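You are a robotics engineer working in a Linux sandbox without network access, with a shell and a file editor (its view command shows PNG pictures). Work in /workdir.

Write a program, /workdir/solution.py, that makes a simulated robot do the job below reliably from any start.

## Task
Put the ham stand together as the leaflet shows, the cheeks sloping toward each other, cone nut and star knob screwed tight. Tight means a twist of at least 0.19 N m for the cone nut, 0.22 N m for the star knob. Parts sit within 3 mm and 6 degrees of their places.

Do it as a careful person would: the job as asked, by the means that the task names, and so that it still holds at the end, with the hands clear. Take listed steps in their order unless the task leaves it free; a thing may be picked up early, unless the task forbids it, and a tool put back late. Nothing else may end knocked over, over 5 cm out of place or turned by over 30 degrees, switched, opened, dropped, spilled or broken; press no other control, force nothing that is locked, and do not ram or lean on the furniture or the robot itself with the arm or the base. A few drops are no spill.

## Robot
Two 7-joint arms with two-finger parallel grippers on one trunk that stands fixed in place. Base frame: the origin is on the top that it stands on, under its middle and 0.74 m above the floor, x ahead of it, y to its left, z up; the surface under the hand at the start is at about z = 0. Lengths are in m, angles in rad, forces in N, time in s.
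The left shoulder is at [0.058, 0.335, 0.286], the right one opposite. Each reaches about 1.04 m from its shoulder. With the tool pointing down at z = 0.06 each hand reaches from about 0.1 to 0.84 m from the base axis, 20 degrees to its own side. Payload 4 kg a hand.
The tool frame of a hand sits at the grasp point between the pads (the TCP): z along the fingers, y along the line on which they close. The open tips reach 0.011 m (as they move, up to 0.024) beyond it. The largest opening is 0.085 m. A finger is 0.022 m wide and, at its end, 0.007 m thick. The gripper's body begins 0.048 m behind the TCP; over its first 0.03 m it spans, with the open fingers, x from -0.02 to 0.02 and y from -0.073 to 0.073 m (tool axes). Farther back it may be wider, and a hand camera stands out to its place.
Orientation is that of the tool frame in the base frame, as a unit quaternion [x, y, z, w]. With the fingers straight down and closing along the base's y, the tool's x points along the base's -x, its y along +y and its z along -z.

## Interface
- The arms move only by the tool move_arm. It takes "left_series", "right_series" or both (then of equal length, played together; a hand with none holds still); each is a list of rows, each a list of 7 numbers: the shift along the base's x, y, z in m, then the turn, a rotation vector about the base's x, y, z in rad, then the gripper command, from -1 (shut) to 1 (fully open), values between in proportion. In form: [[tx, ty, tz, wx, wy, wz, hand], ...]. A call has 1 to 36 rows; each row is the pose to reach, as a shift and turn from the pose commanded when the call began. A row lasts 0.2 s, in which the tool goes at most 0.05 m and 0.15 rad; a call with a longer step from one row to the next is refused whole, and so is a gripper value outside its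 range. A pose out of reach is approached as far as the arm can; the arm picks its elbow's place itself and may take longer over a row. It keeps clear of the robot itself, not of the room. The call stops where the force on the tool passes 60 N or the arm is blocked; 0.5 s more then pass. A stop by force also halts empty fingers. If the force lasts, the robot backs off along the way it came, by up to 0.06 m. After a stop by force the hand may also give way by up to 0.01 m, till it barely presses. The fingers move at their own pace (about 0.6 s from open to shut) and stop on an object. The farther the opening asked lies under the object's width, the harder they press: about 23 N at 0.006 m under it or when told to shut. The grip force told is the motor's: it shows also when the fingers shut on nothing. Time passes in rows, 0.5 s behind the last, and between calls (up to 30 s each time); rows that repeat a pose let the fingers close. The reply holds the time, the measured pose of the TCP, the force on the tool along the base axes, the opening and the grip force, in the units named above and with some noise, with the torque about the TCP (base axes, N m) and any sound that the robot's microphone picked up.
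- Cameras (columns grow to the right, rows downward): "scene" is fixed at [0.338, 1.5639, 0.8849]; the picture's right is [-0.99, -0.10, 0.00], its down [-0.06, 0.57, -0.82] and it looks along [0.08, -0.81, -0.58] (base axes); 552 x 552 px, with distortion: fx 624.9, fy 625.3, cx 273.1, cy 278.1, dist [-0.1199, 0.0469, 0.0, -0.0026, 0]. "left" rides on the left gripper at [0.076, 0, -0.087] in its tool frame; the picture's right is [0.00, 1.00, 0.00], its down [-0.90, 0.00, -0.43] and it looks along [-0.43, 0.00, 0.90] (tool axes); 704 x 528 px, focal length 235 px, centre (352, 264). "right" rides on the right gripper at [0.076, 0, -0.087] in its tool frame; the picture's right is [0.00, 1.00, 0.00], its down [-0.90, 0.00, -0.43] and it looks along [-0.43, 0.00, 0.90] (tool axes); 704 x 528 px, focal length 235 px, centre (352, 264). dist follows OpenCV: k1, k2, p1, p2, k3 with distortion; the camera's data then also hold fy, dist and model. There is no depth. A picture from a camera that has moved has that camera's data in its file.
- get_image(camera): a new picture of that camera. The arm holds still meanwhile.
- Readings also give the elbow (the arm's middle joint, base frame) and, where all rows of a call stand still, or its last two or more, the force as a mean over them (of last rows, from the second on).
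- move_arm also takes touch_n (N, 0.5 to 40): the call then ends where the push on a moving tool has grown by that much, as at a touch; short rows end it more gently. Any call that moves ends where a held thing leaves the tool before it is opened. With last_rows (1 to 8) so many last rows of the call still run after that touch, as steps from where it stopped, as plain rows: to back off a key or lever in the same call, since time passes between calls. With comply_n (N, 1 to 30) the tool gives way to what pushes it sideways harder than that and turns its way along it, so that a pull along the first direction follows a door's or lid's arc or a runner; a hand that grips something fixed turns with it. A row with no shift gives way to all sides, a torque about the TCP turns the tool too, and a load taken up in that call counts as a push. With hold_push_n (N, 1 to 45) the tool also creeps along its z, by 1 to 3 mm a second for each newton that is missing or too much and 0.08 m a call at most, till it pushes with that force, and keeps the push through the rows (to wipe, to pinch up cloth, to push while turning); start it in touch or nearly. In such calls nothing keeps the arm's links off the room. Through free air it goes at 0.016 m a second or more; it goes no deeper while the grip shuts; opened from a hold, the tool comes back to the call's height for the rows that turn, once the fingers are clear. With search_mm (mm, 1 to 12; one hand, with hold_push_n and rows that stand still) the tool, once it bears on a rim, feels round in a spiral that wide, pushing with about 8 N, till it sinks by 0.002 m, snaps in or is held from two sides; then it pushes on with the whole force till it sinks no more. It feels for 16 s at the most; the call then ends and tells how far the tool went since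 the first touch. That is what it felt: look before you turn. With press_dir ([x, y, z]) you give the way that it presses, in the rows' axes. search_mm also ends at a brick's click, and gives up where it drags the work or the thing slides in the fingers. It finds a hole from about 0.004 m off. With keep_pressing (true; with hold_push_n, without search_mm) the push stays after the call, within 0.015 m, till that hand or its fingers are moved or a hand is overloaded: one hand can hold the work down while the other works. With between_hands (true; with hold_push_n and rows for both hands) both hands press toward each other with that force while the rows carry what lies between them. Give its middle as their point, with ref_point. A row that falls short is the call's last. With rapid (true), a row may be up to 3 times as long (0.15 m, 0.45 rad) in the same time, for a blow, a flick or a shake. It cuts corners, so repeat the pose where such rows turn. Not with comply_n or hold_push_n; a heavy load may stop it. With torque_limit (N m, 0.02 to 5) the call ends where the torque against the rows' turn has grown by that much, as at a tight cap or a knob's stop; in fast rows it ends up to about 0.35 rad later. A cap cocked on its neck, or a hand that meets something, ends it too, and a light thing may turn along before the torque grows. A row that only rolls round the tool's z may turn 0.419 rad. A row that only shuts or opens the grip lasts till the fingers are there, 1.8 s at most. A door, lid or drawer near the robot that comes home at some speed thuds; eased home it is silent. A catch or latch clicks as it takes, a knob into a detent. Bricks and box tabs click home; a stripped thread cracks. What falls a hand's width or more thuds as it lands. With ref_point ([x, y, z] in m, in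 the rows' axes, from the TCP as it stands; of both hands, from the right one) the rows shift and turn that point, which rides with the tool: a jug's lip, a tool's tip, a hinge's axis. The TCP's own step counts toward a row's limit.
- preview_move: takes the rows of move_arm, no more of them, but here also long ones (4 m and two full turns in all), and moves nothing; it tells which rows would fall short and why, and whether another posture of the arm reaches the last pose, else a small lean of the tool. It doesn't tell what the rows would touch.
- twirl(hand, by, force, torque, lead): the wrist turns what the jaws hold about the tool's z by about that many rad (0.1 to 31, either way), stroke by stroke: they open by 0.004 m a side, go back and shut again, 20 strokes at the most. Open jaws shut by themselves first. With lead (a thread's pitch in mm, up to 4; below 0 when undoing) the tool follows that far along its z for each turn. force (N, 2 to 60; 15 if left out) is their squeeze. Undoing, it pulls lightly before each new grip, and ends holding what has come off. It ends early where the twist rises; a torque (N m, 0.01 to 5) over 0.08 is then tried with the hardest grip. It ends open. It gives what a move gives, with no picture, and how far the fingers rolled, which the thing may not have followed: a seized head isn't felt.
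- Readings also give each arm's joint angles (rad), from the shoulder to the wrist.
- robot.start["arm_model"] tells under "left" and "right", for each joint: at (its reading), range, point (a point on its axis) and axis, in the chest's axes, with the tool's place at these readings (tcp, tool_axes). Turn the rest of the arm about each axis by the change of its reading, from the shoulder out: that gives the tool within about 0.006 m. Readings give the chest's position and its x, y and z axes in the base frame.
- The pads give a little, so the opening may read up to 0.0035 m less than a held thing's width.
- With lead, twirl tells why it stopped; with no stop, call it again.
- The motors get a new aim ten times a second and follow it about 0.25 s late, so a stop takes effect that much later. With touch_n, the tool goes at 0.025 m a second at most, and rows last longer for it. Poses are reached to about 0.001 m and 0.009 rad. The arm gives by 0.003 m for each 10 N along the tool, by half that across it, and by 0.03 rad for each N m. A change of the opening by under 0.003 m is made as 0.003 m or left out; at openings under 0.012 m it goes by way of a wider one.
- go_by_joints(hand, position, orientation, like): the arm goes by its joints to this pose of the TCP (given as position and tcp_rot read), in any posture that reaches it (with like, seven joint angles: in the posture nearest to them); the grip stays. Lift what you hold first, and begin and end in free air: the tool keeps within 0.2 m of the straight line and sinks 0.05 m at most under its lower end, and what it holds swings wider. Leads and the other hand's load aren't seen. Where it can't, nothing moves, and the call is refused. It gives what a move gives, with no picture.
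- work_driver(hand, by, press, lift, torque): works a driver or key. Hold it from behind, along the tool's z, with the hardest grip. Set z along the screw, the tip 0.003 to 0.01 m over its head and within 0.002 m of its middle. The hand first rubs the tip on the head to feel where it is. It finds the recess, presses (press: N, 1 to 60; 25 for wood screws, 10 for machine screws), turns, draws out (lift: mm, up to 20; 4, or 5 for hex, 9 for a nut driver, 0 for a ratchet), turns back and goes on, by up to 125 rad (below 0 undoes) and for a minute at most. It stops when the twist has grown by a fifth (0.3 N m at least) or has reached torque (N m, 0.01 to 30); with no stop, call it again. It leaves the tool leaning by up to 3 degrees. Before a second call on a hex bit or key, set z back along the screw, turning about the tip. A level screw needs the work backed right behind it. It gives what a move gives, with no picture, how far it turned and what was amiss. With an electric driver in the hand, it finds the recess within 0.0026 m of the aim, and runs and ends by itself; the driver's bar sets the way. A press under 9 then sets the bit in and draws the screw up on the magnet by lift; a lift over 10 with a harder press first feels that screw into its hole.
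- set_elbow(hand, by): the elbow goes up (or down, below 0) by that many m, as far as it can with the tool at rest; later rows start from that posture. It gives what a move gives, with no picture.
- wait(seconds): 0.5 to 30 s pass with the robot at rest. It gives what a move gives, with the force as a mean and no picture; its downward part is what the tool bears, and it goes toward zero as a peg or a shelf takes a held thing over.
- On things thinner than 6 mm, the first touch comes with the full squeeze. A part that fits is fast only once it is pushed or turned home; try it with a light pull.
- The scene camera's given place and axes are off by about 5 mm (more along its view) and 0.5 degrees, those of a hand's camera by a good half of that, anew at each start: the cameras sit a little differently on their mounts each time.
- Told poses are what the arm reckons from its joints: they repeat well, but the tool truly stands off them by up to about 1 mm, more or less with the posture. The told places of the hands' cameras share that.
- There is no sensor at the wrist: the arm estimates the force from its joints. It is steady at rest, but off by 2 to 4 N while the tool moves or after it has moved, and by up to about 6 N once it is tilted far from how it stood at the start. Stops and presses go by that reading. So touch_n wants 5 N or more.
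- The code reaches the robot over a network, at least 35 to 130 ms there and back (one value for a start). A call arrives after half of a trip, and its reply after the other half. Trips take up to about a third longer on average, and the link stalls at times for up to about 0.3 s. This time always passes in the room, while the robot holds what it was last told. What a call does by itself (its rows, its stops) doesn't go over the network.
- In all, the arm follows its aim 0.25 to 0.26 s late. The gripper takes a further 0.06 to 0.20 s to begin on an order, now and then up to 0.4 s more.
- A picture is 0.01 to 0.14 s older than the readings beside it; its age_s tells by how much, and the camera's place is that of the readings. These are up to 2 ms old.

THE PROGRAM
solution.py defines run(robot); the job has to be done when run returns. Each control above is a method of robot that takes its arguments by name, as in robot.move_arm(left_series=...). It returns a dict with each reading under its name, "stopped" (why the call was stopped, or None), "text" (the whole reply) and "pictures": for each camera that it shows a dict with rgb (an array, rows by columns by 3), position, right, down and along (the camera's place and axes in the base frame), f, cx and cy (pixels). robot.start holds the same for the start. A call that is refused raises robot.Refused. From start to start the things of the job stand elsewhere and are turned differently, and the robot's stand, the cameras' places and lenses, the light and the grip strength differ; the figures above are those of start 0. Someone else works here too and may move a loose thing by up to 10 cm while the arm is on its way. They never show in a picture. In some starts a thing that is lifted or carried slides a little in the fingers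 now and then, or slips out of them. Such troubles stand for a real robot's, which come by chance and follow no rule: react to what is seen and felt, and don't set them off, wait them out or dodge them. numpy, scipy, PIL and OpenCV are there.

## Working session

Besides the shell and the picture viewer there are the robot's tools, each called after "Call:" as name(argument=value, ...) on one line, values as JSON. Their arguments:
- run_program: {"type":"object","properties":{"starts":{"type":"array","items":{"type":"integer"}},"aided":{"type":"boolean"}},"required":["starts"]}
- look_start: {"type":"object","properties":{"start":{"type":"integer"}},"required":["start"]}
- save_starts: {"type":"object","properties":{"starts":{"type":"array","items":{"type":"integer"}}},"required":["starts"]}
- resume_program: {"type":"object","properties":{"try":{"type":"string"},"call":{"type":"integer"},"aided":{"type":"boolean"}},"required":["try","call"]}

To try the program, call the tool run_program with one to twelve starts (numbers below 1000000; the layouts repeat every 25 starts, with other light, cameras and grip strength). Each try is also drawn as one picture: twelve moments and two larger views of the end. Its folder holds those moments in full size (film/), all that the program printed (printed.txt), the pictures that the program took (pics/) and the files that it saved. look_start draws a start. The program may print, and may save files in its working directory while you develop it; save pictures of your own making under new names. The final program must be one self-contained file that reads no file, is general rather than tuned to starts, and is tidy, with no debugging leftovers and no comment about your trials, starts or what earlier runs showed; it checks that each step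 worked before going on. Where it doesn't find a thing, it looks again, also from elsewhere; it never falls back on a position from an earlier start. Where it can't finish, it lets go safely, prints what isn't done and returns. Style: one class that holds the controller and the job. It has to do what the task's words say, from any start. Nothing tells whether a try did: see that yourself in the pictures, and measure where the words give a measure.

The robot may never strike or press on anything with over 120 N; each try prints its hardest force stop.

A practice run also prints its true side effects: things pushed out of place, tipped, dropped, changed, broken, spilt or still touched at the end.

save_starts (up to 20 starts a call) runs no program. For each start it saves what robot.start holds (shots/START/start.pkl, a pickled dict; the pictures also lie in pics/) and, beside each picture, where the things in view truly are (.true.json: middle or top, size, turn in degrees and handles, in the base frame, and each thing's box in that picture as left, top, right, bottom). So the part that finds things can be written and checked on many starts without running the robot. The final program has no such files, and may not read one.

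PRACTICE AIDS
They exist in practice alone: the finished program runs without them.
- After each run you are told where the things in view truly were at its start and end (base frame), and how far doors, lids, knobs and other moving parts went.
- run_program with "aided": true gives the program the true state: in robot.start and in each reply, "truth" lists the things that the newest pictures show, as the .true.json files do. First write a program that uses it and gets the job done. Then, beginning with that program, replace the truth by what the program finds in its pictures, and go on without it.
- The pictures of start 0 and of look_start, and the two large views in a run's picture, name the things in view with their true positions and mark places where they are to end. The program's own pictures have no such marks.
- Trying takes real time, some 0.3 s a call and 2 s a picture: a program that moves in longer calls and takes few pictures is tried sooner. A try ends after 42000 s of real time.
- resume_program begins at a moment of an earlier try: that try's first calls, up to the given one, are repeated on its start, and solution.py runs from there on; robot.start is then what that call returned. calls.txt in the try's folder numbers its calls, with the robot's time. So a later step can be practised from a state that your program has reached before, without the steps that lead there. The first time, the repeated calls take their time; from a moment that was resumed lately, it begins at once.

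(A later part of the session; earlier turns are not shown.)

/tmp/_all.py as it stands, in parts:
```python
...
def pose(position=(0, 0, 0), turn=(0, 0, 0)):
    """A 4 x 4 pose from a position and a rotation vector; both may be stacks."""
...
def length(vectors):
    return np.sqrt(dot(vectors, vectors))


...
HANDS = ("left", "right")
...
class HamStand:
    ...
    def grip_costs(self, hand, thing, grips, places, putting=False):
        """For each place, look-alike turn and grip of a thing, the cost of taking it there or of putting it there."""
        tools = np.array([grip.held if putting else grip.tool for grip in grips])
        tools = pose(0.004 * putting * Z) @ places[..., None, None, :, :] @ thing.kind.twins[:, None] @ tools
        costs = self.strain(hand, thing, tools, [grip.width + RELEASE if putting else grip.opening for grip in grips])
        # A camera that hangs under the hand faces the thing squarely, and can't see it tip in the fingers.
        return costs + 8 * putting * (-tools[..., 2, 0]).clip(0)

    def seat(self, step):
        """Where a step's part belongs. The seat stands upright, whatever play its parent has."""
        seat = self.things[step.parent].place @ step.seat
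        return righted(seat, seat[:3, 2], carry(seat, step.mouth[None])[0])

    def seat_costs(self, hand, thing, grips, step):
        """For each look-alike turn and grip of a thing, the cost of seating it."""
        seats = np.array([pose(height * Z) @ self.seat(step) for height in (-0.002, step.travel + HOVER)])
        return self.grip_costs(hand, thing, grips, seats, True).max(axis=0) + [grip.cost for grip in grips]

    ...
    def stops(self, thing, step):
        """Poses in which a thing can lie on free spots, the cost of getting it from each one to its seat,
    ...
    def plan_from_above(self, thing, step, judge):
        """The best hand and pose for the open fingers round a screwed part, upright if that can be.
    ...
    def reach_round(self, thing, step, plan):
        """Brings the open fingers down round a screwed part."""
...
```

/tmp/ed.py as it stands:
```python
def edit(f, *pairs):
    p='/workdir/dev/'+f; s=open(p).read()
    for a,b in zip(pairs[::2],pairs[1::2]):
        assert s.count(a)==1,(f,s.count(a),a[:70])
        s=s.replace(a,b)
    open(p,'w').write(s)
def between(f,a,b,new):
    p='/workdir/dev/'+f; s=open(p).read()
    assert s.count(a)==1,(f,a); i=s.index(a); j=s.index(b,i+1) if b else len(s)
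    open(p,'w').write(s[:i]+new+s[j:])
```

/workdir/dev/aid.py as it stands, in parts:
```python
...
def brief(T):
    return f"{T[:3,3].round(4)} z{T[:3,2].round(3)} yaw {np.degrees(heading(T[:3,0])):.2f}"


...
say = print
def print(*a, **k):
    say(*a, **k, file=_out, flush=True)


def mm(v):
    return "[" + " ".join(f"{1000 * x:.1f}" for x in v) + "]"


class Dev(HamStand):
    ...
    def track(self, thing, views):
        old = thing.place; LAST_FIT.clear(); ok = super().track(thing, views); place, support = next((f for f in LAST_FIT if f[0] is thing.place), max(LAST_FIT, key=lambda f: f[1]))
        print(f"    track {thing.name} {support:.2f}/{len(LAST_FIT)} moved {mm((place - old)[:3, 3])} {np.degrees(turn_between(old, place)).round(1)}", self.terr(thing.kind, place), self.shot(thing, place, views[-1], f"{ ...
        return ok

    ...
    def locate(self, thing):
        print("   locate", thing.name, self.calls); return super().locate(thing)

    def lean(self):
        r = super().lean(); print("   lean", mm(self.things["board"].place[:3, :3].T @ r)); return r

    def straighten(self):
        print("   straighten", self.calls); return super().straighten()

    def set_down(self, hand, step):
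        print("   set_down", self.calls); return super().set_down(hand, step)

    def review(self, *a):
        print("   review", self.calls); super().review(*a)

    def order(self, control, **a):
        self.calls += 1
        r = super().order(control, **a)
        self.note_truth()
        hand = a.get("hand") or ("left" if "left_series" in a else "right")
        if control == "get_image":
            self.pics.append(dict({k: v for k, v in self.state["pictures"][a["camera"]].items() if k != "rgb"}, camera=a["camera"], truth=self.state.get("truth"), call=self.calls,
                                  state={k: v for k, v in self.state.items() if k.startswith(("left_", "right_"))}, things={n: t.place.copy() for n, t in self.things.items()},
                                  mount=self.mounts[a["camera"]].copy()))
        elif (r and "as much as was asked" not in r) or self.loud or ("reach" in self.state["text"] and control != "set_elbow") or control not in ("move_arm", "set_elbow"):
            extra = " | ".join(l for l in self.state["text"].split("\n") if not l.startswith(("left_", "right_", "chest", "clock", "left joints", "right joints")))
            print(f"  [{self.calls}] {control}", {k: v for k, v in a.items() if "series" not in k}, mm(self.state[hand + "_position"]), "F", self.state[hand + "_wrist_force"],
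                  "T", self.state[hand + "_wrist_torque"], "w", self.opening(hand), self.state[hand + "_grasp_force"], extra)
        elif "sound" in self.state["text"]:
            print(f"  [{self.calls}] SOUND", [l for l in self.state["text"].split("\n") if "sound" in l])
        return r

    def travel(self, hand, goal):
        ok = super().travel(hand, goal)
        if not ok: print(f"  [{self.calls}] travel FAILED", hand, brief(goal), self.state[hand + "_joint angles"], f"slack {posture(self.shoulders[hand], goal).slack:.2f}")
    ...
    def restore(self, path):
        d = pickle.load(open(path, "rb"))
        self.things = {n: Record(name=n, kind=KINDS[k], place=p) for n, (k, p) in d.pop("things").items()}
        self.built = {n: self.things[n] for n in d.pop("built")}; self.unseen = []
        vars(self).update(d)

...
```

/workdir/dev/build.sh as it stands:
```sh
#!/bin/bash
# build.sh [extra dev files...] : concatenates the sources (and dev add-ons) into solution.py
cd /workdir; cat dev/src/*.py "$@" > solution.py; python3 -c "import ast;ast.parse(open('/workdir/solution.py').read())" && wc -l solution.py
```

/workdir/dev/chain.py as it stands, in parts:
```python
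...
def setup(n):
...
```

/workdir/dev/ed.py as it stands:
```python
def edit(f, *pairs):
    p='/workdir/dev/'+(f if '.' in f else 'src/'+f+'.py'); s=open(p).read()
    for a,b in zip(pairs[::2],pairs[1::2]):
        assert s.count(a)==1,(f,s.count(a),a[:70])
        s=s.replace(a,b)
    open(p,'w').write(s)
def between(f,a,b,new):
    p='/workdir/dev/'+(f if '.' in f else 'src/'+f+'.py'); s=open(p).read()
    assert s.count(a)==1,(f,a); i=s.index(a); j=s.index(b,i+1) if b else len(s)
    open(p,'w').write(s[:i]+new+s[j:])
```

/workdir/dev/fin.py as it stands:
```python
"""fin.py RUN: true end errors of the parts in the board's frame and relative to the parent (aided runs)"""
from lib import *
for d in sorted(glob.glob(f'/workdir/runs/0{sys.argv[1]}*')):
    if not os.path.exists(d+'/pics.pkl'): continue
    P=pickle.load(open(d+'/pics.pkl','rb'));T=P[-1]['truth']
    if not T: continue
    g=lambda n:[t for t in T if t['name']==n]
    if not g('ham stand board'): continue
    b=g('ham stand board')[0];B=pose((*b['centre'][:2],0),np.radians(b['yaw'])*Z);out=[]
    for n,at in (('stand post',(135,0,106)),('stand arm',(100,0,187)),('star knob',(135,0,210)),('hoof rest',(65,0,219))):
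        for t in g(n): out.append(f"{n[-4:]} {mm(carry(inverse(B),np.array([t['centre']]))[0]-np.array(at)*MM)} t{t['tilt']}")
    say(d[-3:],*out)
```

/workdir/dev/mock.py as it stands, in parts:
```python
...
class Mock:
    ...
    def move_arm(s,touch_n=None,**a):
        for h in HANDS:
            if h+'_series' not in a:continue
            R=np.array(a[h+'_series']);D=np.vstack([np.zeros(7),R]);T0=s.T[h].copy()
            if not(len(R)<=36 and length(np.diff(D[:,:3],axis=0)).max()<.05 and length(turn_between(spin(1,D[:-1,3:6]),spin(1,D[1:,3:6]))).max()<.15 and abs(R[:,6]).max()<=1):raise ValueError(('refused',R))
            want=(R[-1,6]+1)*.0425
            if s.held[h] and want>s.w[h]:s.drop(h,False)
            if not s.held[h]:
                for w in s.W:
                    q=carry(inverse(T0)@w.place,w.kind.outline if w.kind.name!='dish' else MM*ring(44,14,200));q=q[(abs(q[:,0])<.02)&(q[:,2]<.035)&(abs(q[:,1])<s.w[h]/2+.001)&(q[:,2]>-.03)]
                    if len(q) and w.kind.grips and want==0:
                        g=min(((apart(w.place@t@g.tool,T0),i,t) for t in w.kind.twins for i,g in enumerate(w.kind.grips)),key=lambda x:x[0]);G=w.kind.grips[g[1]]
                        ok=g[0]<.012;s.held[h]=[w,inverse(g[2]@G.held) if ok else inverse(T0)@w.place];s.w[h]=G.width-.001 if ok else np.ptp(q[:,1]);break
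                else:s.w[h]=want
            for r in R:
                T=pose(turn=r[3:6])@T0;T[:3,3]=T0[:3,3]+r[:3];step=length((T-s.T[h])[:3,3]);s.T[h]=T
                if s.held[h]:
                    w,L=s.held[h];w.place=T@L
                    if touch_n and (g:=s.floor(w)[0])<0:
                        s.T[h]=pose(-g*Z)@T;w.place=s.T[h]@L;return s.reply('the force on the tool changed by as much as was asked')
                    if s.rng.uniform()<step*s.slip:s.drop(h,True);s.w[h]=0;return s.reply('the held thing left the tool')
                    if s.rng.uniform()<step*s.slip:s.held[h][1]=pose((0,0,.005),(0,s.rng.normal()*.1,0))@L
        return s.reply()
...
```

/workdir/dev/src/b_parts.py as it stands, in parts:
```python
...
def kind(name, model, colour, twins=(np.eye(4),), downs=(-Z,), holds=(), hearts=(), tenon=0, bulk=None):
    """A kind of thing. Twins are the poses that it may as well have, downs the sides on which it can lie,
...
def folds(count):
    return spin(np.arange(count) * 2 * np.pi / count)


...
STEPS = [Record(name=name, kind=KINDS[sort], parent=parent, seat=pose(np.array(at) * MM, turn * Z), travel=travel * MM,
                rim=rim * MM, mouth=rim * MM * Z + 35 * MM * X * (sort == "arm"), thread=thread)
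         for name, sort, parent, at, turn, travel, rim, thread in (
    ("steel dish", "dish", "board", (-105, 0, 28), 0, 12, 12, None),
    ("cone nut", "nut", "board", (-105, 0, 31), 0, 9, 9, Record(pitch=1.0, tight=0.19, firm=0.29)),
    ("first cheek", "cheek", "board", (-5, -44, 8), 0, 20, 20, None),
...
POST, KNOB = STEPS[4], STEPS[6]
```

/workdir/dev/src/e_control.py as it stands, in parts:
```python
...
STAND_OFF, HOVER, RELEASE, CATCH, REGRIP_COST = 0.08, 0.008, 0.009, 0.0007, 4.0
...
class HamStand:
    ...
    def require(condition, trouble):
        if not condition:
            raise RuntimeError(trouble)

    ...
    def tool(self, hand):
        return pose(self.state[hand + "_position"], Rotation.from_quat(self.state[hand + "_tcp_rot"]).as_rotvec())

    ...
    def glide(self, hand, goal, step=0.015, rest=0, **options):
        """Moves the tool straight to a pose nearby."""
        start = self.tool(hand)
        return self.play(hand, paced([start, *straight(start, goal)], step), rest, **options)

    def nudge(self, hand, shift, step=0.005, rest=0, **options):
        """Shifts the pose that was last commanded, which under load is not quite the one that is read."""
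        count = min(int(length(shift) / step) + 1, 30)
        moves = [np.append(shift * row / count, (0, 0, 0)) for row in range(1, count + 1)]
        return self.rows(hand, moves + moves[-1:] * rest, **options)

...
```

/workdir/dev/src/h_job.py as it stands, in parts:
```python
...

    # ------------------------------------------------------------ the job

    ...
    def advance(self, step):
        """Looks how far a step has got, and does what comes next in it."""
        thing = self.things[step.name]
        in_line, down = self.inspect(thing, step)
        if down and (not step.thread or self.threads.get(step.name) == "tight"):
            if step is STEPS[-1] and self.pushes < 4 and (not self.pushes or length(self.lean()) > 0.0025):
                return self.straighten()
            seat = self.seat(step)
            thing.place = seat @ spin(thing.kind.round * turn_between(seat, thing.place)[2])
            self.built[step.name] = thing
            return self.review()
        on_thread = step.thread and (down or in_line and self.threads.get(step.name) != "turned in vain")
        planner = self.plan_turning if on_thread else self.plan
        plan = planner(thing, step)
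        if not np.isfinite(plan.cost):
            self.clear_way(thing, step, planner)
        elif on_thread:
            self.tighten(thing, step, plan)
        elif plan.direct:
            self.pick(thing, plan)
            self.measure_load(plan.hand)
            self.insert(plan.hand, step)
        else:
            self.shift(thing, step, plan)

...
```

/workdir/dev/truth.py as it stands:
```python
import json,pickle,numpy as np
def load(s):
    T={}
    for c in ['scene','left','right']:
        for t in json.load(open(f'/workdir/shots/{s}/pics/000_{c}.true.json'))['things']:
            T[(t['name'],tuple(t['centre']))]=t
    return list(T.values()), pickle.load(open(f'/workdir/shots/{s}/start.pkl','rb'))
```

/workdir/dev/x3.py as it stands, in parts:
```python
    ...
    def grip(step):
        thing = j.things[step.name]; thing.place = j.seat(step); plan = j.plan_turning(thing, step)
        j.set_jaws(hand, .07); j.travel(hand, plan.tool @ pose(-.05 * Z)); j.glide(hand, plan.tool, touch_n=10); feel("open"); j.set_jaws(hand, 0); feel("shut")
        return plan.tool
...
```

```bash
cd /workdir/dev; python3 - <<'E'
from ed import *
between('h_job','    def lean(self):','    # ------------------------------------------------------------ the job','''    def lean(self):
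        """Measures how far the star knob stands from the spot right over the post's socket."""
        board, knob = self.things["board"], self.things[KNOB.name]
        views = self.locate(knob)
        self.require(self.track(board, views) and self.track(knob, views), "the post's lean can't be made out")
        return length((knob.place - board.place @ POST.seat)[:2, 3])

    def push_post(self):
        """With one finger on the star knob, pushes the post away from the hoof rest as far as it goes, and eases off slowly."""
        board, knob = self.things["board"], self.things[KNOB.name]
        away = board.place[:3, 0]
        plan = self.plan_from_above(knob, KNOB, lambda tools, strains: strains + 20 * (1 - np.abs(tools[:, :3, 1] @ away)))
        self.reach_round(knob, KNOB, plan)
        back = (board.place @ POST.seat - self.seat(KNOB))[:3, 3] * (1, 1, 0)
        middle = pose(back) @ self.tool(plan.hand)
        self.nudge(plan.hand, back + ((plan.grip.opening - plan.grip.width) / 2 + 0.009) * away, 0.001, touch_n=6)
        self.glide(plan.hand, middle, 0.001, rest=1)
        self.glide(plan.hand, middle @ pose(-STAND_OFF * Z), 0.01)
        for step in STEPS[-3:]:
            self.things[step.name].place = pose(back) @ self.things[step.name].place

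    def straighten(self):
        """The hoof rest's weight tips the post in the play of its socket; with its tenon on the far wall it stands upright."""
        while self.pushes < 4:
            self.pushes += 1
            self.push_post()
            if self.lean() < 0.0025:
                return
        print("The post may still lean in its socket.")

''')
edit('h_job','''            if step is STEPS[-1] and self.pushes < 4 and (not self.pushes or length(self.lean()) > 0.0025):
                return self.straighten()
''','''            if step is STEPS[-1]:
                self.straighten()
''')
edit('aid.py','''print("   lean", mm(self.things["board"].place[:3, :3].T @ r))''','''print("   lean", mm([r]))''')
E
grep -B3 -A8 "inhand cone nut merit 0.3" ../runs/026*/log.txt | cut -c6-200 | head -40; timeout 400 python3 mock.py 11 0 1;  grep -h "TROUBLE\|Stopped\|Not done\|together\|lean \[\|straighten" /tmp/mock11/log.txt
```

```text
ns/026_start157/log.txt-   inspect cone nut False False [344.6 -307.4 -36.8] 90.0deg
ns/026_start157/log.txt-   plan cone nut right cost 16.68 direct False grip [2.7 -10.8 -3.2] z[-0.17  0.6   0.78] w0.032 lean 57 5.9s
ns/026_start157/log.txt-    track cone nut 0.90/1 moved [-1.4 0.3 -0.0] [-0.  -0.   0.4] err [-1.4 -0.4 -0.9] tilt 90/90 dyaw 0 #48
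ns/026_start157/log.txt:    inhand cone nut merit 0.35 moved [5.0 -1.3 1.9] 4.8deg err [-3.5 -1.8 2.6] tilt 86/90 dyaw 0 #49 0.4s
ns/026_start157/log.txt-   set_down 203
ns/026_start157/log.txt:    inhand cone nut merit 0.33 moved [0.9 -0.5 -1.5] 1.2deg err [-2.0 2.3 4.6] tilt 89/94 dyaw 0 #50 0.3s
ns/026_start157/log.txt-   locate cone nut 211
ns/026_start157/log.txt-    regain cone nut merit 0.87 moved [6.8 -2.8 -5.2] 18.6deg err [0.6 -0.7 0.1] tilt 88/90 dyaw 0 #51 0.6s
ns/026_start157/log.txt-    track cone nut 0.76/1 moved [0.2 0.3 0.0] [ 1.6 -0.3  0.1] err [0.7 -0.4 0.1] tilt 90/90 dyaw 0 #52
ns/026_start157/log.txt-   inspect cone nut False False [-175.6 23.0 -36.8] 90.0deg
ns/026_start157/log.txt-   plan cone nut right cost 6.69 direct False grip [16.6 0.0 20.0] z[-1.  0.  0.] w0.04 lean 0 5.5s
ns/026_start157/log.txt-    track cone nut 0.90/1 moved [-0.9 0.5 0.1] [-0.   0.   1.2] err [0.3 0.1 0.2] tilt 90/90 dyaw 0 #53
ns/026_start157/log.txt-    inhand cone nut merit 0.97 moved [0.7 0.1 -0.2] 0.7deg err [0.1 0.8 1.0] tilt 90/90 dyaw 0 #54 0.4s
ns/026_start157/log.txt-   set_down 232
built 0 calls 561 troubles dish:74 dish:117 dish:158 dish:199 dish:240 dish:278 dish:299 dish:322 dish:344 dish:366 dish:388 dish:410 dish:432 dish:454 dish:476 dish:498 dish:520 dish:542
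126s
!! TROUBLE 74 RuntimeError: the steel dish can't be made out in the fingers
!! TROUBLE 117 RuntimeError: the steel dish can't be made out in the fingers
!! TROUBLE 158 RuntimeError: the steel dish can't be made out in the fingers
!! TROUBLE 199 RuntimeError: the steel dish can't be made out in the fingers
!! TROUBLE 240 RuntimeError: the steel dish can't be made out in the fingers
!! TROUBLE 278 RuntimeError: no hand can get at the steel dish
!! TROUBLE 299 RuntimeError: no hand can get at the steel dish
!! TROUBLE 322 RuntimeError: no hand can get at the steel dish
!! TROUBLE 344 RuntimeError: no hand can get at the steel dish
!! TROUBLE 366 RuntimeError: no hand can get at the steel dish
!! TROUBLE 388 RuntimeError: no hand can get at the steel dish
!! TROUBLE 410 RuntimeError: no hand can get at the steel dish
!! TROUBLE 432 RuntimeError: no hand can get at the steel dish
!! TROUBLE 454 RuntimeError: no hand can get at the steel dish
!! TROUBLE 476 RuntimeError: no hand can get at the steel dish
!! TROUBLE 498 RuntimeError: no hand can get at the steel dish
!! TROUBLE 520 RuntimeError: no hand can get at the steel dish
!! TROUBLE 542 RuntimeError: no hand can get at the steel dish
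Stopped: the steel dish could not be put in its place
Not done: steel dish, cone nut, first cheek, second cheek, post, arm, star knob, hoof rest
```

```bash
cd /workdir/dev; grep -n "inspect steel\|plan steel" /tmp/mock11/log.txt | sed -n 1,22p | cut -c1-150; cat cover.py; cat > d1.py <<'E'
from lib import *
from chain import setup
j=setup(11);j.restore('/tmp/mock11/s287.pkl' if os.path.exists('/tmp/mock11/s287.pkl') else sorted(glob.glob('/tmp/mock11/s*.pkl'),key=os.path.getmtime)[-1])
for n,t in j.things.items(): say(n,brief(t.place))
th=j.things['steel dish'];G=th.kind.grips
for h in HANDS:
    say(h,j.grip_costs(h,th,G,th.place).min(0).round(1),j.seat_costs(h,th,G,STEPS[0]).min(0).round(1))
say(j.stops(th,STEPS[0])[2])
E
python3 d1.py
```

```text
33:   inspect steel dish False False [-8.2 -253.8 -28.0] 0.0deg
34:   plan steel dish right cost 2.10 direct True grip [54.9 0.0 28.4] z[-0.62  0.   -0.79] w0.0035 lean 38 0.0s
52:   inspect steel dish False False [-320.4 205.9 -28.0] 0.0deg
53:   plan steel dish right cost 2.10 direct True grip [54.9 0.0 28.4] z[-0.62  0.   -0.79] w0.0035 lean 38 0.0s
74:   inspect steel dish False False [-318.1 195.1 -28.0] 0.0deg
75:   plan steel dish right cost 2.10 direct True grip [54.9 0.0 28.4] z[-0.62  0.   -0.79] w0.0035 lean 38 0.0s
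93:   inspect steel dish False False [-320.0 197.6 -28.0] 0.0deg
94:   plan steel dish right cost 2.10 direct True grip [54.9 0.0 28.4] z[-0.62  0.   -0.79] w0.0035 lean 38 0.0s
115:   inspect steel dish False False [-318.1 195.1 -28.0] 0.0deg
116:   plan steel dish right cost 2.10 direct True grip [54.9 0.0 28.4] z[-0.62  0.   -0.79] w0.0035 lean 38 0.0s
135:   inspect steel dish False False [-320.2 16.9 -17.2] 179.0deg
139:   inspect steel dish False False [-320.1 17.1 -17.8] 178.6deg
140:   plan steel dish left cost inf direct False grip [50.7 0.0 29.4] z[-0.42  0.   -0.91] w0.0035 lean 155 0.1s
141:   plan steel dish left cost inf direct False grip [50.7 0.0 29.4] z[-0.42  0.   -0.91] w0.0035 lean 155 0.1s
142:   plan steel dish left cost inf direct False grip [50.7 0.0 29.4] z[-0.42  0.   -0.91] w0.0035 lean 155 0.1s
143:   plan steel dish left cost inf direct False grip [50.7 0.0 29.4] z[-0.42  0.   -0.91] w0.0035 lean 155 0.1s
153:   inspect steel dish False False [-320.3 16.8 -17.4] 178.2deg
154:   plan steel dish left cost inf direct False grip [50.7 0.0 29.4] z[-0.42  0.   -0.91] w0.0035 lean 154 0.1s
155:   plan steel dish left cost inf direct False grip [50.7 0.0 29.4] z[-0.42  0.   -0.91] w0.0035 lean 154 0.1s
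156:   plan steel dish left cost inf direct False grip [50.7 0.0 29.4] z[-0.42  0.   -0.91] w0.0035 lean 154 0.1s
157:   plan steel dish left cost inf direct False grip [50.7 0.0 29.4] z[-0.42  0.   -0.91] w0.0035 lean 154 0.1s
167:   inspect steel dish False False [-320.4 16.9 -17.1] 178.4deg
"""How often can a dropped part not be gripped? cover.py N"""
from plantest import *
def drops(j,t,rng,n,spread=.06):
    k=t.kind;others=[o for o in j.things.values() if o is not t];obs=[obstacle(o.place,o.kind.bulk) for o in others];c=middle_of(k,t.place)*(1,1,0)
    for _ in range(n):
        for _ in range(200):
            P=pose(c+rng.normal(size=3)*(spread,spread,0),rng.uniform(0,7)*Z)@k.rests[rng.integers(len(k.rests))]
            if clearance(carry(P,k.outline)[None]+.0005*Z,0,obs)[0]>0 and all(clearance(carry(o.place,o.kind.outline)[None]+.001*Z,0,[obstacle(P,k.bulk)])[0]>0 for o in others): yield P;break
def grippable(j,t):
    if min(j.grip_costs(h,t,t.kind.grips,t.place).min() for h in HANDS)<np.inf: return 'nominal'
    if r:=j.rough_grips(t):
        T=t.place@np.array([g.tool for g in r])
        if min(j.strain(h,t,T,[g.opening for g in r]).min() for h in HANDS)<np.inf: return 'rough'
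    return 'none'
if __name__=='__main__':
    import collections;C=collections.defaultdict(collections.Counter);bad=[]
    for s in range(25):
        j=setup(s);rng=np.random.default_rng(s)
        for step in STEPS:
            if step.name not in j.things: continue
            t=j.things[step.name];home=t.place
            for P in list(drops(j,t,rng,int(sys.argv[1]))):
                t.place=P;r=grippable(j,t);C[step.kind.name][r]+=1
                if r=='none': bad.append((s,step.name,{n:o.place for n,o in j.things.items()}))
            t.place=j.seat(step) if step.parent in j.things else home
    for k,c in C.items(): say(k,dict(c))
    pickle.dump(bad,open('/tmp/bad.pkl','wb'))
    for s,n,W in bad: m=middle_of(KINDS[[x.kind.name for x in STEPS if x.name==n][0]],W[n]);say(s,n,m.round(2),f"r{min(length(m[:2]-(.058,y)) for y in (.335,-.335)):.2f} up{W[n][2,2]:.1f}",end=' | ')
board [ 0.745 -0.282  0.   ] z[ 0. -0.  1.] yaw 134.99
leaflet [ 0.348 -0.522  0.   ] z[ 0. -0.  1.] yaw 134.97
block [ 0.33  -0.075  0.   ] z[ 0. -0.  1.] yaw 116.00
holder [ 0.7211 -0.509   0.    ] z[ 0. -0.  1.] yaw -45.00
arm [ 0.546 -0.064  0.   ] z[ 0. -0.  1.] yaw 178.07
hoof rest [ 0.3062 -0.026   0.0099] z[ 0.    -0.001  1.   ] yaw -65.36
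first cheek [ 0.8811 -0.52   -0.0005] z[0. 0. 1.] yaw -34.08
steel dish [ 0.4987 -0.3394  0.0271] z[ 0.024  0.008 -1.   ] yaw 85.17
star knob [0.2199 0.0439 0.    ] z[-0. -0.  1.] yaw -145.03
cone nut [ 0.6454 -0.4491  0.0132] z[-0.52   0.854  0.   ] yaw 125.33
second cheek [ 0.5849 -0.527  -0.0005] z[ 0. -0.  1.] yaw 55.00
post [ 0.3   -0.219  0.   ] z[0. 0. 1.] yaw 13.96
left [inf inf inf inf inf inf] [inf inf inf inf inf inf]
right [inf inf inf inf inf inf] [inf inf 1.1 1.1 1.5 1.5]
[[7.5478 7.5478 7.3549 7.3549 7.3421 7.3421]
 [7.0478 7.0478 6.8549 6.8549 6.8421 6.8421]]
```

```bash
cd /workdir/dev; python3 - <<'E'
from ed import *
edit('mock.py',"for t in w.kind.twins for i,g in enumerate(w.kind.grips)),key","for t in (folds(180) if w.kind.name=='dish' else w.kind.twins) for i,g in enumerate(w.kind.grips)),key")
E
(timeout 500 python3 mock.py 0 0.5 3 > /tmp/m0.txt 2>&1 &); timeout 500 python3 mock.py 11 0 1; sleep 45; cat /tmp/m0.txt; grep -h "TROUBLE\|Stopped\|Not done\|together\|lean \[\|straighten" /tmp/mock11/log.txt /tmp/mock0/log.txt
```

```text
built 8 calls 495 troubles
123s
   straighten 469
   lean [0.1]
The ham stand is put together.
!! TROUBLE 164 RuntimeError: the cone nut slipped out of the fingers
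!! TROUBLE 205 RuntimeError: the cone nut slipped out of the fingers
!! TROUBLE 247 RuntimeError: the cone nut slipped out of the fingers
!! TROUBLE 287 RuntimeError: the cone nut slipped out of the fingers
!! TROUBLE 523 RuntimeError: the post slipped out of the fingers
!! TROUBLE 630 RuntimeError: the arm slipped out of the fingers
```

```bash
cd /workdir; cat /tmp/m0.txt; dev/build.sh dev/aid.py; pkill -f mock.py
```

```text
1939 solution.py
```

Call:
run_program(starts=[175,176,179,185,186,188,189,190,194,195,197,199], aided=true)

```text
start 175: the program ran to its end; ended at 1711 s after 699 calls; force stops 0; side effects: none; picture: runs/028_start175/film.png
truly, at the start (base frame, m): ham stand board middle [0.445, 0.381, 0.02], turned -134.0 degrees; stand post middle [0.259, 0.25, 0.1], turned -168.0 degrees; stand arm middle [0.288, 0.487, 0.009], turned 53.0 degrees; hoof rest middle [0.218, 0.082, 0.049], turned -142.0 degrees; side cheek middle [0.774, 0.659, 0.039], turned 82.0 degrees; side cheek middle [0.662, 0.736, 0.039], turned 99.0 degrees; steel dish middle [0.497, 0.684, 0.008], turned 43.0 degrees; cone nut middle [0.744, 0.413, 0.014], turned -173.0 degrees; star knob middle [0.102, 0.049, 0.014], turned 161.0 degrees; leaflet middle [0.579, 0.158, 0.133], turned -130.0 degrees; parts block middle [0.261, 0.116, 0.013], turned -142.0 degrees; cheek holder middle [0.651, 0.58, 0.013], turned -135.0 degrees
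truly, at the end (base frame, m): ham stand board middle [0.445, 0.381, 0.02], turned -134.0 degrees; stand post middle [0.35, 0.284, 0.106], turned -134.0 degrees; stand arm middle [0.375, 0.309, 0.187], turned -134.0 degrees; hoof rest middle [0.399, 0.334, 0.219], turned 45.0 degrees; side cheek middle [0.479, 0.354, 0.047], turned -134.0 degrees; side cheek middle [0.417, 0.415, 0.047], turned 46.0 degrees; steel dish middle [0.518, 0.456, 0.036], turned 17.0 degrees; cone nut middle [0.518, 0.456, 0.051], turned 82.0 degrees; star knob middle [0.35, 0.284, 0.21], turned -149.0 degrees
built 8 calls 699 troubles

start 176: the program ran to its end; ended at 1649 s after 705 calls; force stops 0; side effects: none; picture: runs/028_start176/film.png
truly, at the start (base frame, m): ham stand board middle [0.467, -0.291, 0.02], turned -120.0 degrees; stand post middle [0.167, 0.024, 0.1], turned 59.0 degrees; stand arm middle [0.256, 0.018, 0.009], turned -124.0 degrees; hoof rest middle [0.203, -0.137, 0.049], turned 128.0 degrees; side cheek middle [0.665, -0.436, 0.039], turned 72.0 degrees; side cheek middle [0.73, -0.343, 0.039], turned 126.0 degrees; steel dish middle [0.741, -0.51, 0.008], turned -159.0 degrees; cone nut middle [0.488, -0.552, 0.014], turned 103.0 degrees; star knob middle [0.136, -0.229, 0.014], turned -33.0 degrees; leaflet middle [0.275, -0.58, 0.133], turned 129.0 degrees; cheek holder middle [0.686, -0.615, 0.013], turned 135.0 degrees; parts block middle [0.237, -0.18, 0.013], turned 128.0 degrees
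truly, at the end (base frame, m): ham stand board middle [0.467, -0.293, 0.02], turned -120.0 degrees; stand post middle [0.4, -0.411, 0.106], turned 150.0 degrees; stand arm middle [0.418, -0.381, 0.187], turned -121.0 degrees; hoof rest middle [0.436, -0.351, 0.219], turned 62.0 degrees; side cheek middle [0.508, -0.311, 0.047], turned -120.0 degrees; side cheek middle [0.431, -0.267, 0.047], turned 60.0 degrees; steel dish middle [0.52, -0.202, 0.036], turned -147.0 degrees; cone nut middle [0.52, -0.202, 0.051], turned -70.0 degrees; star knob middle [0.4, -0.411, 0.21], turned -78.0 degrees; leaflet middle [0.275, -0.58, 0.133], turned 129.0 degrees
built 8 calls 705 troubles

start 179: the program ran to its end; ended at 1662 s after 711 calls; force stops 0; side effects: none; picture: runs/028_start179/film.png
truly, at the start (base frame, m): ham stand board middle [0.543, -0.251, 0.02], turned 143.0 degrees; stand post middle [0.319, 0.148, 0.1], turned 98.0 degrees; stand arm middle [0.263, -0.002, 0.009], turned 106.0 degrees; hoof rest middle [0.136, -0.088, 0.049], turned 147.0 degrees; side cheek middle [0.504, -0.477, 0.039], turned 56.0 degrees; side cheek middle [0.749, -0.48, 0.039], turned -171.0 degrees; steel dish middle [0.845, -0.377, 0.008], turned -105.0 degrees; cone nut middle [0.684, -0.436, 0.014], turned 178.0 degrees; star knob middle [0.114, 0.017, 0.014], turned -59.0 degrees; leaflet middle [0.31, -0.539, 0.133], turned 139.0 degrees; cheek holder middle [0.686, -0.545, 0.013], turned 135.0 degrees
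truly, at the end (base frame, m): ham stand board middle [0.542, -0.25, 0.02], turned 143.0 degrees; stand post middle [0.434, -0.169, 0.106], turned 143.0 degrees; stand arm middle [0.462, -0.191, 0.187], turned 142.0 degrees; hoof rest middle [0.49, -0.212, 0.219], turned 142.0 degrees; side cheek middle [0.573, -0.218, 0.047], turned -37.0 degrees; side cheek middle [0.52, -0.289, 0.047], turned 143.0 degrees; steel dish middle [0.626, -0.313, 0.036], turned -84.0 degrees; cone nut middle [0.626, -0.313, 0.051], turned 71.0 degrees; star knob middle [0.434, -0.169, 0.21], turned -119.0 degrees; leaflet middle [0.31, -0.539, 0.133], turned 139.0 degrees
built 8 calls 711 troubles dish:112 dish:182

start 185: the program ran to its end; ended at 1707 s after 734 calls; force stops 0; side effects: none; picture: runs/028_start185/film.png
truly, at the start (base frame, m): ham stand board middle [0.542, -0.317, 0.02], turned -57.0 degrees; stand post middle [0.151, -0.268, 0.1], turned 84.0 degrees; stand arm middle [0.277, 0.034, 0.009], turned 123.0 degrees; hoof rest middle [0.184, -0.097, 0.049], turned 136.0 degrees; side cheek middle [0.49, -0.493, 0.039], turned 120.0 degrees; side cheek middle [0.523, -0.724, 0.039], turned -26.0 degrees; steel dish middle [0.781, -0.507, 0.008], turned 49.0 degrees; cone nut middle [0.904, -0.496, 0.014], turned 77.0 degrees; star knob middle [0.446, -0.066, 0.014], turned -6.0 degrees; parts block middle [0.223, -0.135, 0.013], turned 136.0 degrees; leaflet middle [0.276, -0.534, 0.133], turned 135.0 degrees
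truly, at the end (base frame, m): ham stand board middle [0.541, -0.316, 0.02], turned -57.0 degrees; stand post middle [0.614, -0.429, 0.106], turned -147.0 degrees; stand arm middle [0.595, -0.4, 0.187], turned -58.0 degrees; hoof rest middle [0.577, -0.37, 0.219], turned -57.0 degrees; side cheek middle [0.575, -0.288, 0.047], turned -58.0 degrees; side cheek middle [0.502, -0.335, 0.047], turned 123.0 degrees; steel dish middle [0.485, -0.228, 0.036], turned 24.0 degrees; cone nut middle [0.485, -0.227, 0.051], turned 18.0 degrees; star knob middle [0.614, -0.429, 0.21], turned -83.0 degrees; leaflet middle [0.276, -0.534, 0.133], turned 135.0 degrees
built 8 calls 734 troubles nut:134 arm:464

start 186: the program ran to its end; ended at 1843 s after 686 calls; force stops 0; side effects: none; picture: runs/028_start186/film.png
truly, at the start (base frame, m): ham stand board middle [0.745, -0.282, 0.02], turned 135.0 degrees; stand post middle [0.3, -0.219, 0.1], turned 104.0 degrees; stand arm middle [0.546, -0.064, 0.009], turned 178.0 degrees; hoof rest middle [0.306, -0.026, 0.049], turned 116.0 degrees; side cheek middle [0.585, -0.527, 0.039], turned -125.0 degrees; side cheek middle [0.881, -0.519, 0.039], turned 146.0 degrees; steel dish middle [0.811, -0.61, 0.008], turned -136.0 degrees; cone nut middle [0.635, -0.432, 0.014], turned 121.0 degrees; star knob middle [0.22, 0.044, 0.014], turned 35.0 degrees; leaflet middle [0.349, -0.522, 0.133], turned 135.0 degrees; cheek holder middle [0.721, -0.509, 0.013], turned 135.0 degrees; parts block middle [0.33, -0.075, 0.013], turned 116.0 degrees
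truly, at the end (base frame, m): ham stand board middle [0.733, -0.288, 0.02], turned 142.0 degrees; stand post middle [0.626, -0.205, 0.106], turned 142.0 degrees; stand arm middle [0.653, -0.226, 0.187], turned 141.0 degrees; hoof rest middle [0.68, -0.248, 0.219], turned 142.0 degrees; side cheek middle [0.71, -0.325, 0.047], turned 142.0 degrees; side cheek middle [0.764, -0.256, 0.047], turned -38.0 degrees; steel dish middle [0.816, -0.352, 0.036], turned -105.0 degrees; cone nut middle [0.816, -0.352, 0.051], turned -143.0 degrees; star knob middle [0.626, -0.205, 0.21], turned -60.0 degrees; leaflet middle [0.349, -0.522, 0.133], turned 135.0 degrees
built 8 calls 686 troubles arm:402

start 188: the program ran to its end; ended at 1543 s after 652 calls; force stops 0; side effects: none; picture: runs/028_start188/film.png
truly, at the start (base frame, m): ham stand board middle [0.564, -0.358, 0.02], turned -145.0 degrees; stand post middle [0.265, 0.001, 0.1], turned 95.0 degrees; stand arm middle [0.393, -0.069, 0.009], turned 102.0 degrees; hoof rest middle [0.183, -0.115, 0.049], turned 117.0 degrees; side cheek middle [0.817, -0.557, 0.039], turned -98.0 degrees; side cheek middle [0.588, -0.673, 0.039], turned -92.0 degrees; steel dish middle [0.725, -0.489, 0.008], turned 133.0 degrees; cone nut middle [0.698, -0.718, 0.014], turned 148.0 degrees; star knob middle [0.51, -0.157, 0.014], turned -3.0 degrees; leaflet middle [0.274, -0.557, 0.133], turned 134.0 degrees
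truly, at the end (base frame, m): ham stand board middle [0.564, -0.359, 0.02], turned -145.0 degrees; stand post middle [0.453, -0.436, 0.106], turned 35.0 degrees; stand arm middle [0.482, -0.416, 0.187], turned -146.0 degrees; hoof rest middle [0.511, -0.397, 0.219], turned 34.0 degrees; side cheek middle [0.593, -0.392, 0.047], turned -145.0 degrees; side cheek middle [0.543, -0.32, 0.047], turned 35.0 degrees; steel dish middle [0.65, -0.299, 0.036], turned 143.0 degrees; cone nut middle [0.65, -0.299, 0.051], turned -122.0 degrees; star knob middle [0.453, -0.436, 0.21], turned -47.0 degrees; leaflet middle [0.274, -0.557, 0.133], turned 134.0 degrees
built 8 calls 652 troubles arm:402

start 189: the program ran to its end; ended at 2790 s after 1333 calls; force stops 0; side effects: none; picture: runs/028_start189/film.png
truly, at the start (base frame, m): ham stand board middle [0.525, -0.357, 0.02], turned -147.0 degrees; stand post middle [0.371, -0.203, 0.1], turned -65.0 degrees; stand arm middle [0.39, -0.026, 0.009], turned -54.0 degrees; hoof rest middle [0.223, -0.21, 0.049], turned 121.0 degrees; side cheek middle [0.897, -0.485, 0.039], turned -18.0 degrees; side cheek middle [0.869, -0.594, 0.039], turned -172.0 degrees; steel dish middle [0.707, -0.498, 0.008], turned 136.0 degrees; cone nut middle [0.608, -0.744, 0.014], turned 164.0 degrees; star knob middle [0.269, -0.044, 0.014], turned -151.0 degrees; leaflet middle [0.257, -0.549, 0.133], turned 137.0 degrees; parts block middle [0.252, -0.257, 0.013], turned 121.0 degrees
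truly, at the end (base frame, m): ham stand board middle [0.526, -0.354, 0.02], turned -146.0 degrees; stand post middle [0.414, -0.43, 0.106], turned 34.0 degrees; stand arm middle [0.443, -0.41, 0.187], turned -147.0 degrees; hoof rest middle [0.472, -0.391, 0.219], turned 34.0 degrees; side cheek middle [0.555, -0.388, 0.047], turned -146.0 degrees; side cheek middle [0.506, -0.315, 0.047], turned 34.0 degrees; steel dish middle [0.613, -0.295, 0.036], turned 161.0 degrees; cone nut middle [0.613, -0.296, 0.051], turned 59.0 degrees; star knob middle [0.414, -0.43, 0.21], turned 80.0 degrees; leaflet middle [0.257, -0.548, 0.133], turned 137.0 degrees
built 8 calls 1333 troubles dish:88 nut:228 nut:386 nut:481 nut:565 nut:631 arm:973 knob:1085 knob:1152

start 190: the program ran to its end; ended at 1829 s after 757 calls; force stops 0; side effects: none; picture: runs/028_start190/film.png
truly, at the start (base frame, m): ham stand board middle [0.553, -0.29, 0.02], turned 137.0 degrees; stand post middle [0.355, -0.299, 0.1], turned 112.0 degrees; stand arm middle [0.253, 0.121, 0.009], turned 132.0 degrees; hoof rest middle [0.186, -0.102, 0.049], turned 127.0 degrees; side cheek middle [0.799, -0.678, 0.039], turned 35.0 degrees; side cheek middle [0.813, -0.516, 0.039], turned -87.0 degrees; steel dish middle [0.511, -0.476, 0.008], turned -127.0 degrees; cone nut middle [0.656, -0.613, 0.014], turned 30.0 degrees; star knob middle [0.558, -0.087, 0.014], turned 149.0 degrees; leaflet middle [0.288, -0.51, 0.133], turned 132.0 degrees; parts block middle [0.22, -0.145, 0.013], turned 127.0 degrees; cheek holder middle [0.721, -0.58, 0.013], turned 135.0 degrees
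truly, at the end (base frame, m): ham stand board middle [0.553, -0.289, 0.02], turned 137.0 degrees; stand post middle [0.454, -0.197, 0.106], turned 137.0 degrees; stand arm middle [0.479, -0.221, 0.187], turned 135.0 degrees; hoof rest middle [0.503, -0.246, 0.219], turned 135.0 degrees; side cheek middle [0.526, -0.324, 0.047], turned 137.0 degrees; side cheek middle [0.587, -0.26, 0.047], turned -43.0 degrees; steel dish middle [0.63, -0.361, 0.036], turned -104.0 degrees; cone nut middle [0.63, -0.361, 0.051], turned 125.0 degrees; star knob middle [0.454, -0.197, 0.21], turned 112.0 degrees; leaflet middle [0.288, -0.51, 0.133], turned 132.0 degrees
built 8 calls 757 troubles nut:137 cheek:389 cheek:428

start 194: the program ran to its end; ended at 1485 s after 632 calls; force stops 0; side effects: none; picture: runs/028_start194/film.png
truly, at the start (base frame, m): ham stand board middle [0.445, -0.273, 0.02], turned 30.0 degrees; stand post middle [0.243, -0.046, 0.1], turned -44.0 degrees; stand arm middle [0.168, 0.108, 0.009], turned -113.0 degrees; hoof rest middle [0.157, -0.1, 0.049], turned 110.0 degrees; side cheek middle [0.472, -0.524, 0.039], turned 19.0 degrees; side cheek middle [0.75, -0.514, 0.039], turned -4.0 degrees; steel dish middle [0.865, -0.466, 0.008], turned 45.0 degrees; cone nut middle [0.664, -0.436, 0.014], turned -160.0 degrees; star knob middle [0.401, -0.051, 0.014], turned 97.0 degrees; leaflet middle [0.261, -0.561, 0.133], turned 136.0 degrees; parts block middle [0.176, -0.152, 0.013], turned 110.0 degrees; cheek holder middle [0.65, -0.58, 0.013], turned 135.0 degrees
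truly, at the end (base frame, m): ham stand board middle [0.445, -0.273, 0.02], turned 29.0 degrees; stand post middle [0.562, -0.206, 0.106], turned -61.0 degrees; stand arm middle [0.531, -0.222, 0.187], turned 27.0 degrees; hoof rest middle [0.5, -0.238, 0.219], turned 27.0 degrees; side cheek middle [0.462, -0.314, 0.047], turned -150.0 degrees; side cheek middle [0.419, -0.237, 0.047], turned 30.0 degrees; steel dish middle [0.353, -0.324, 0.036], turned -31.0 degrees; cone nut middle [0.353, -0.324, 0.051], turned -162.0 degrees; star knob middle [0.562, -0.206, 0.21], turned 78.0 degrees; leaflet middle [0.261, -0.561, 0.133], turned 136.0 degrees
built 8 calls 632 troubles nut:150

start 195: the program ran to its end; ended at 1419 s after 563 calls; force stops 0; side effects: none; picture: runs/028_start195/film.png
truly, at the start (base frame, m): ham stand board middle [0.57, -0.372, 0.02], turned 56.0 degrees; stand post middle [0.346, -0.369, 0.1], turned 3.0 degrees; stand arm middle [0.506, -0.135, 0.009], turned 10.0 degrees; hoof rest middle [0.177, -0.116, 0.049], turned 134.0 degrees; side cheek middle [0.674, -0.486, 0.039], turned 48.0 degrees; side cheek middle [0.589, -0.652, 0.039], turned 51.0 degrees; steel dish middle [0.794, -0.45, 0.008], turned -74.0 degrees; cone nut middle [0.904, -0.483, 0.014], turned -59.0 degrees; star knob middle [0.385, -0.276, 0.014], turned 140.0 degrees; leaflet middle [0.263, -0.543, 0.133], turned 131.0 degrees; cheek holder middle [0.686, -0.615, 0.013], turned 135.0 degrees; parts block middle [0.216, -0.155, 0.013], turned 134.0 degrees
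truly, at the end (base frame, m): ham stand board middle [0.57, -0.372, 0.02], turned 56.0 degrees; stand post middle [0.647, -0.26, 0.106], turned 56.0 degrees; stand arm middle [0.626, -0.289, 0.187], turned 55.0 degrees; hoof rest middle [0.607, -0.317, 0.219], turned -125.0 degrees; side cheek middle [0.604, -0.401, 0.047], turned -124.0 degrees; side cheek middle [0.531, -0.352, 0.047], turned 56.0 degrees; steel dish middle [0.511, -0.459, 0.036], turned -112.0 degrees; cone nut middle [0.511, -0.459, 0.051], turned 29.0 degrees; star knob middle [0.646, -0.26, 0.21], turned 162.0 degrees; leaflet middle [0.263, -0.543, 0.133], turned 131.0 degrees
built 8 calls 563 troubles

start 197: the program ran to its end; ended at 1596 s after 643 calls; force stops 0; side effects: none; picture: runs/028_start197/film.png
truly, at the start (base frame, m): ham stand board middle [0.521, -0.336, 0.02], turned 46.0 degrees; stand post middle [0.233, -0.069, 0.1], turned -43.0 degrees; stand arm middle [0.345, -0.133, 0.009], turned -45.0 degrees; hoof rest middle [0.238, -0.174, 0.049], turned 139.0 degrees; side cheek middle [0.598, -0.596, 0.039], turned 10.0 degrees; side cheek middle [0.81, -0.636, 0.039], turned 122.0 degrees; steel dish middle [0.769, -0.505, 0.008], turned 55.0 degrees; cone nut middle [0.923, -0.586, 0.014], turned -11.0 degrees; star knob middle [0.298, 0.039, 0.014], turned -60.0 degrees; parts block middle [0.279, -0.21, 0.013], turned 139.0 degrees; leaflet middle [0.236, -0.541, 0.133], turned 136.0 degrees; cheek holder middle [0.721, -0.651, 0.013], turned 135.0 degrees
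truly, at the end (base frame, m): ham stand board middle [0.52, -0.336, 0.02], turned 45.0 degrees; stand post middle [0.615, -0.24, 0.106], turned -45.0 degrees; stand arm middle [0.59, -0.264, 0.187], turned 44.0 degrees; hoof rest middle [0.565, -0.288, 0.219], turned 44.0 degrees; side cheek middle [0.485, -0.309, 0.047], turned 45.0 degrees; side cheek middle [0.548, -0.37, 0.047], turned -135.0 degrees; steel dish middle [0.446, -0.411, 0.036], turned 12.0 degrees; cone nut middle [0.447, -0.411, 0.051], turned -115.0 degrees; star knob middle [0.615, -0.24, 0.21], turned -153.0 degrees; leaflet middle [0.236, -0.541, 0.133], turned 136.0 degrees
built 8 calls 643 troubles post:369

start 199: the program ran to its end; ended at 2562 s after 1146 calls; force stops 0; side effects: none; picture: runs/028_start199/film.png
truly, at the start (base frame, m): ham stand board middle [0.317, 0.442, 0.02], turned -133.0 degrees; stand post middle [-0.035, 0.28, 0.1], turned 168.0 degrees; stand arm middle [0.17, 0.5, 0.009], turned -137.0 degrees; hoof rest middle [0.082, 0.189, 0.049], turned -136.0 degrees; side cheek middle [0.338, 0.677, 0.039], turned -104.0 degrees; side cheek middle [0.366, 0.273, 0.039], turned -127.0 degrees; steel dish middle [0.515, 0.692, 0.008], turned -142.0 degrees; cone nut middle [0.455, 0.373, 0.014], turned -131.0 degrees; star knob middle [0.135, 0.076, 0.014], turned 30.0 degrees; leaflet middle [0.484, 0.123, 0.133], turned -133.0 degrees; parts block middle [0.122, 0.227, 0.013], turned -136.0 degrees; cheek holder middle [0.58, 0.58, 0.013], turned -135.0 degrees
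truly, at the end (base frame, m): ham stand board middle [0.317, 0.441, 0.02], turned -133.0 degrees; stand post middle [0.225, 0.342, 0.106], turned -133.0 degrees; stand arm middle [0.249, 0.368, 0.187], turned -133.0 degrees; hoof rest middle [0.273, 0.394, 0.219], turned -132.0 degrees; side cheek middle [0.353, 0.415, 0.047], turned -133.0 degrees; side cheek middle [0.289, 0.475, 0.047], turned 47.0 degrees; steel dish middle [0.389, 0.518, 0.036], turned -133.0 degrees; cone nut middle [0.389, 0.518, 0.051], turned 23.0 degrees; star knob middle [0.226, 0.342, 0.21], turned -30.0 degrees
built 8 calls 1146 troubles nut:141 post:435 cheek:748 cheek:809 hoof:1004
```

```bash
cd /workdir; cp -r dev/src dev/src_028; cd dev; python3 fin.py 28; for d in ../runs/028*; do echo ${d: -3} $(grep -h "  lean \[" $d/log.txt | tr -d '\n') ; grep -h "TROUBLE" $d/log.txt | cut -c11-; done
```

```text
175 post [0.8 -1.0 0.0] t0  arm [0.4 -0.3 0.0] t0 knob [0.8 -1.0 0.0] t0 rest [0.8 -0.4 0.0] t0
176 post [0.7 1.0 0.0] t0  arm [0.7 1.6 0.0] t0 knob [0.7 1.0 0.0] t0 rest [0.7 2.2 0.0] t0
179 post [-0.0 0.3 0.0] t0  arm [-0.6 1.0 0.0] t0 knob [-0.0 0.3 0.0] t0 rest [-0.6 0.9 0.0] t0
185 post [-0.5 -0.3 0.0] t0  arm [-0.1 -0.5 0.0] t180 knob [-0.5 -0.3 0.0] t0 rest [-0.1 0.8 0.0] t0
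186 post [0.4 0.5 0.0] t0  arm [1.2 0.4 0.0] t0 knob [0.4 0.5 0.0] t0 rest [1.4 1.1 0.0] t0
188 post [0.1 -0.6 0.0] t0  arm [-0.1 -0.3 0.0] t0 knob [0.1 -0.6 0.0] t0 rest [0.2 0.7 0.0] t0
189 post [0.4 0.4 0.0] t0  arm [0.1 0.0 0.0] t0 knob [0.4 0.4 0.0] t0 rest [0.5 0.5 0.0] t0
190 post [0.1 0.2 0.0] t0  arm [0.5 0.7 0.0] t0 knob [0.1 0.2 0.0] t0 rest [0.9 2.7 0.0] t0
194 post [-0.2 1.9 0.0] t0  arm [-0.1 2.9 0.0] t0 knob [-0.2 1.9 0.0] t0 rest [0.1 3.9 0.0] t0
195 post [0.9 -1.2 0.0] t0  arm [0.1 -0.0 0.0] t0 knob [0.4 -0.4 0.0] t0 rest [1.3 0.1 0.0] t0
197 post [0.1 0.7 0.0] t0  arm [0.4 1.4 0.0] t0 knob [0.1 0.7 0.0] t0 rest [0.8 2.1 0.0] t0
199 post [0.1 0.2 0.0] t0  arm [-0.2 0.1 0.0] t0 knob [-0.5 1.0 0.0] t0 rest [-0.6 -0.1 0.0] t0
175 lean [0.6]
176 lean [0.4]
179 lean [0.7]
 112 RuntimeError: the steel dish slipped out of the fingers
 182 RuntimeError: the steel dish slipped out of the fingers
185 lean [0.2]
 134 RuntimeError: the cone nut slipped out of the fingers
 464 RuntimeError: the arm slipped out of the fingers
186 lean [0.4]
 402 RuntimeError: the grip missed the arm
188 lean [0.2]
 402 RuntimeError: the arm slipped out of the fingers
189 lean [1.1]
 88 RuntimeError: the steel dish slipped out of the fingers
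 228 RuntimeError: the cone nut slipped out of the fingers
 386 RuntimeError: the cone nut slipped out of the fingers
 481 RuntimeError: the cone nut slipped out of the fingers
 565 RuntimeError: the cone nut slipped out of the fingers
 631 RuntimeError: there is no way to put the cone nut there
 973 RuntimeError: the arm slipped out of the fingers
 1085 RuntimeError: the star knob slipped out of the fingers
 1152 RuntimeError: the star knob slipped out of the fingers
190 lean [0.4]
 137 RuntimeError: the way to the cone nut is blocked
 389 RuntimeError: no hand can get at the second cheek
 428 RuntimeError: the way to a free spot is blocked
194 lean [0.9]
 150 RuntimeError: there is no way to put the cone nut there
195 lean [0.6]
197 lean [0.4]
 369 RuntimeError: the post slipped out of the fingers
199 lean [0.1]
 141 RuntimeError: the cone nut slipped out of the fingers
 435 RuntimeError: the post doesn't stay still in the fingers
 748 RuntimeError: the second cheek slipped out of the fingers
 809 RuntimeError: the second cheek slipped out of the fingers
 1004 RuntimeError: there is no way to put the hoof rest there
```

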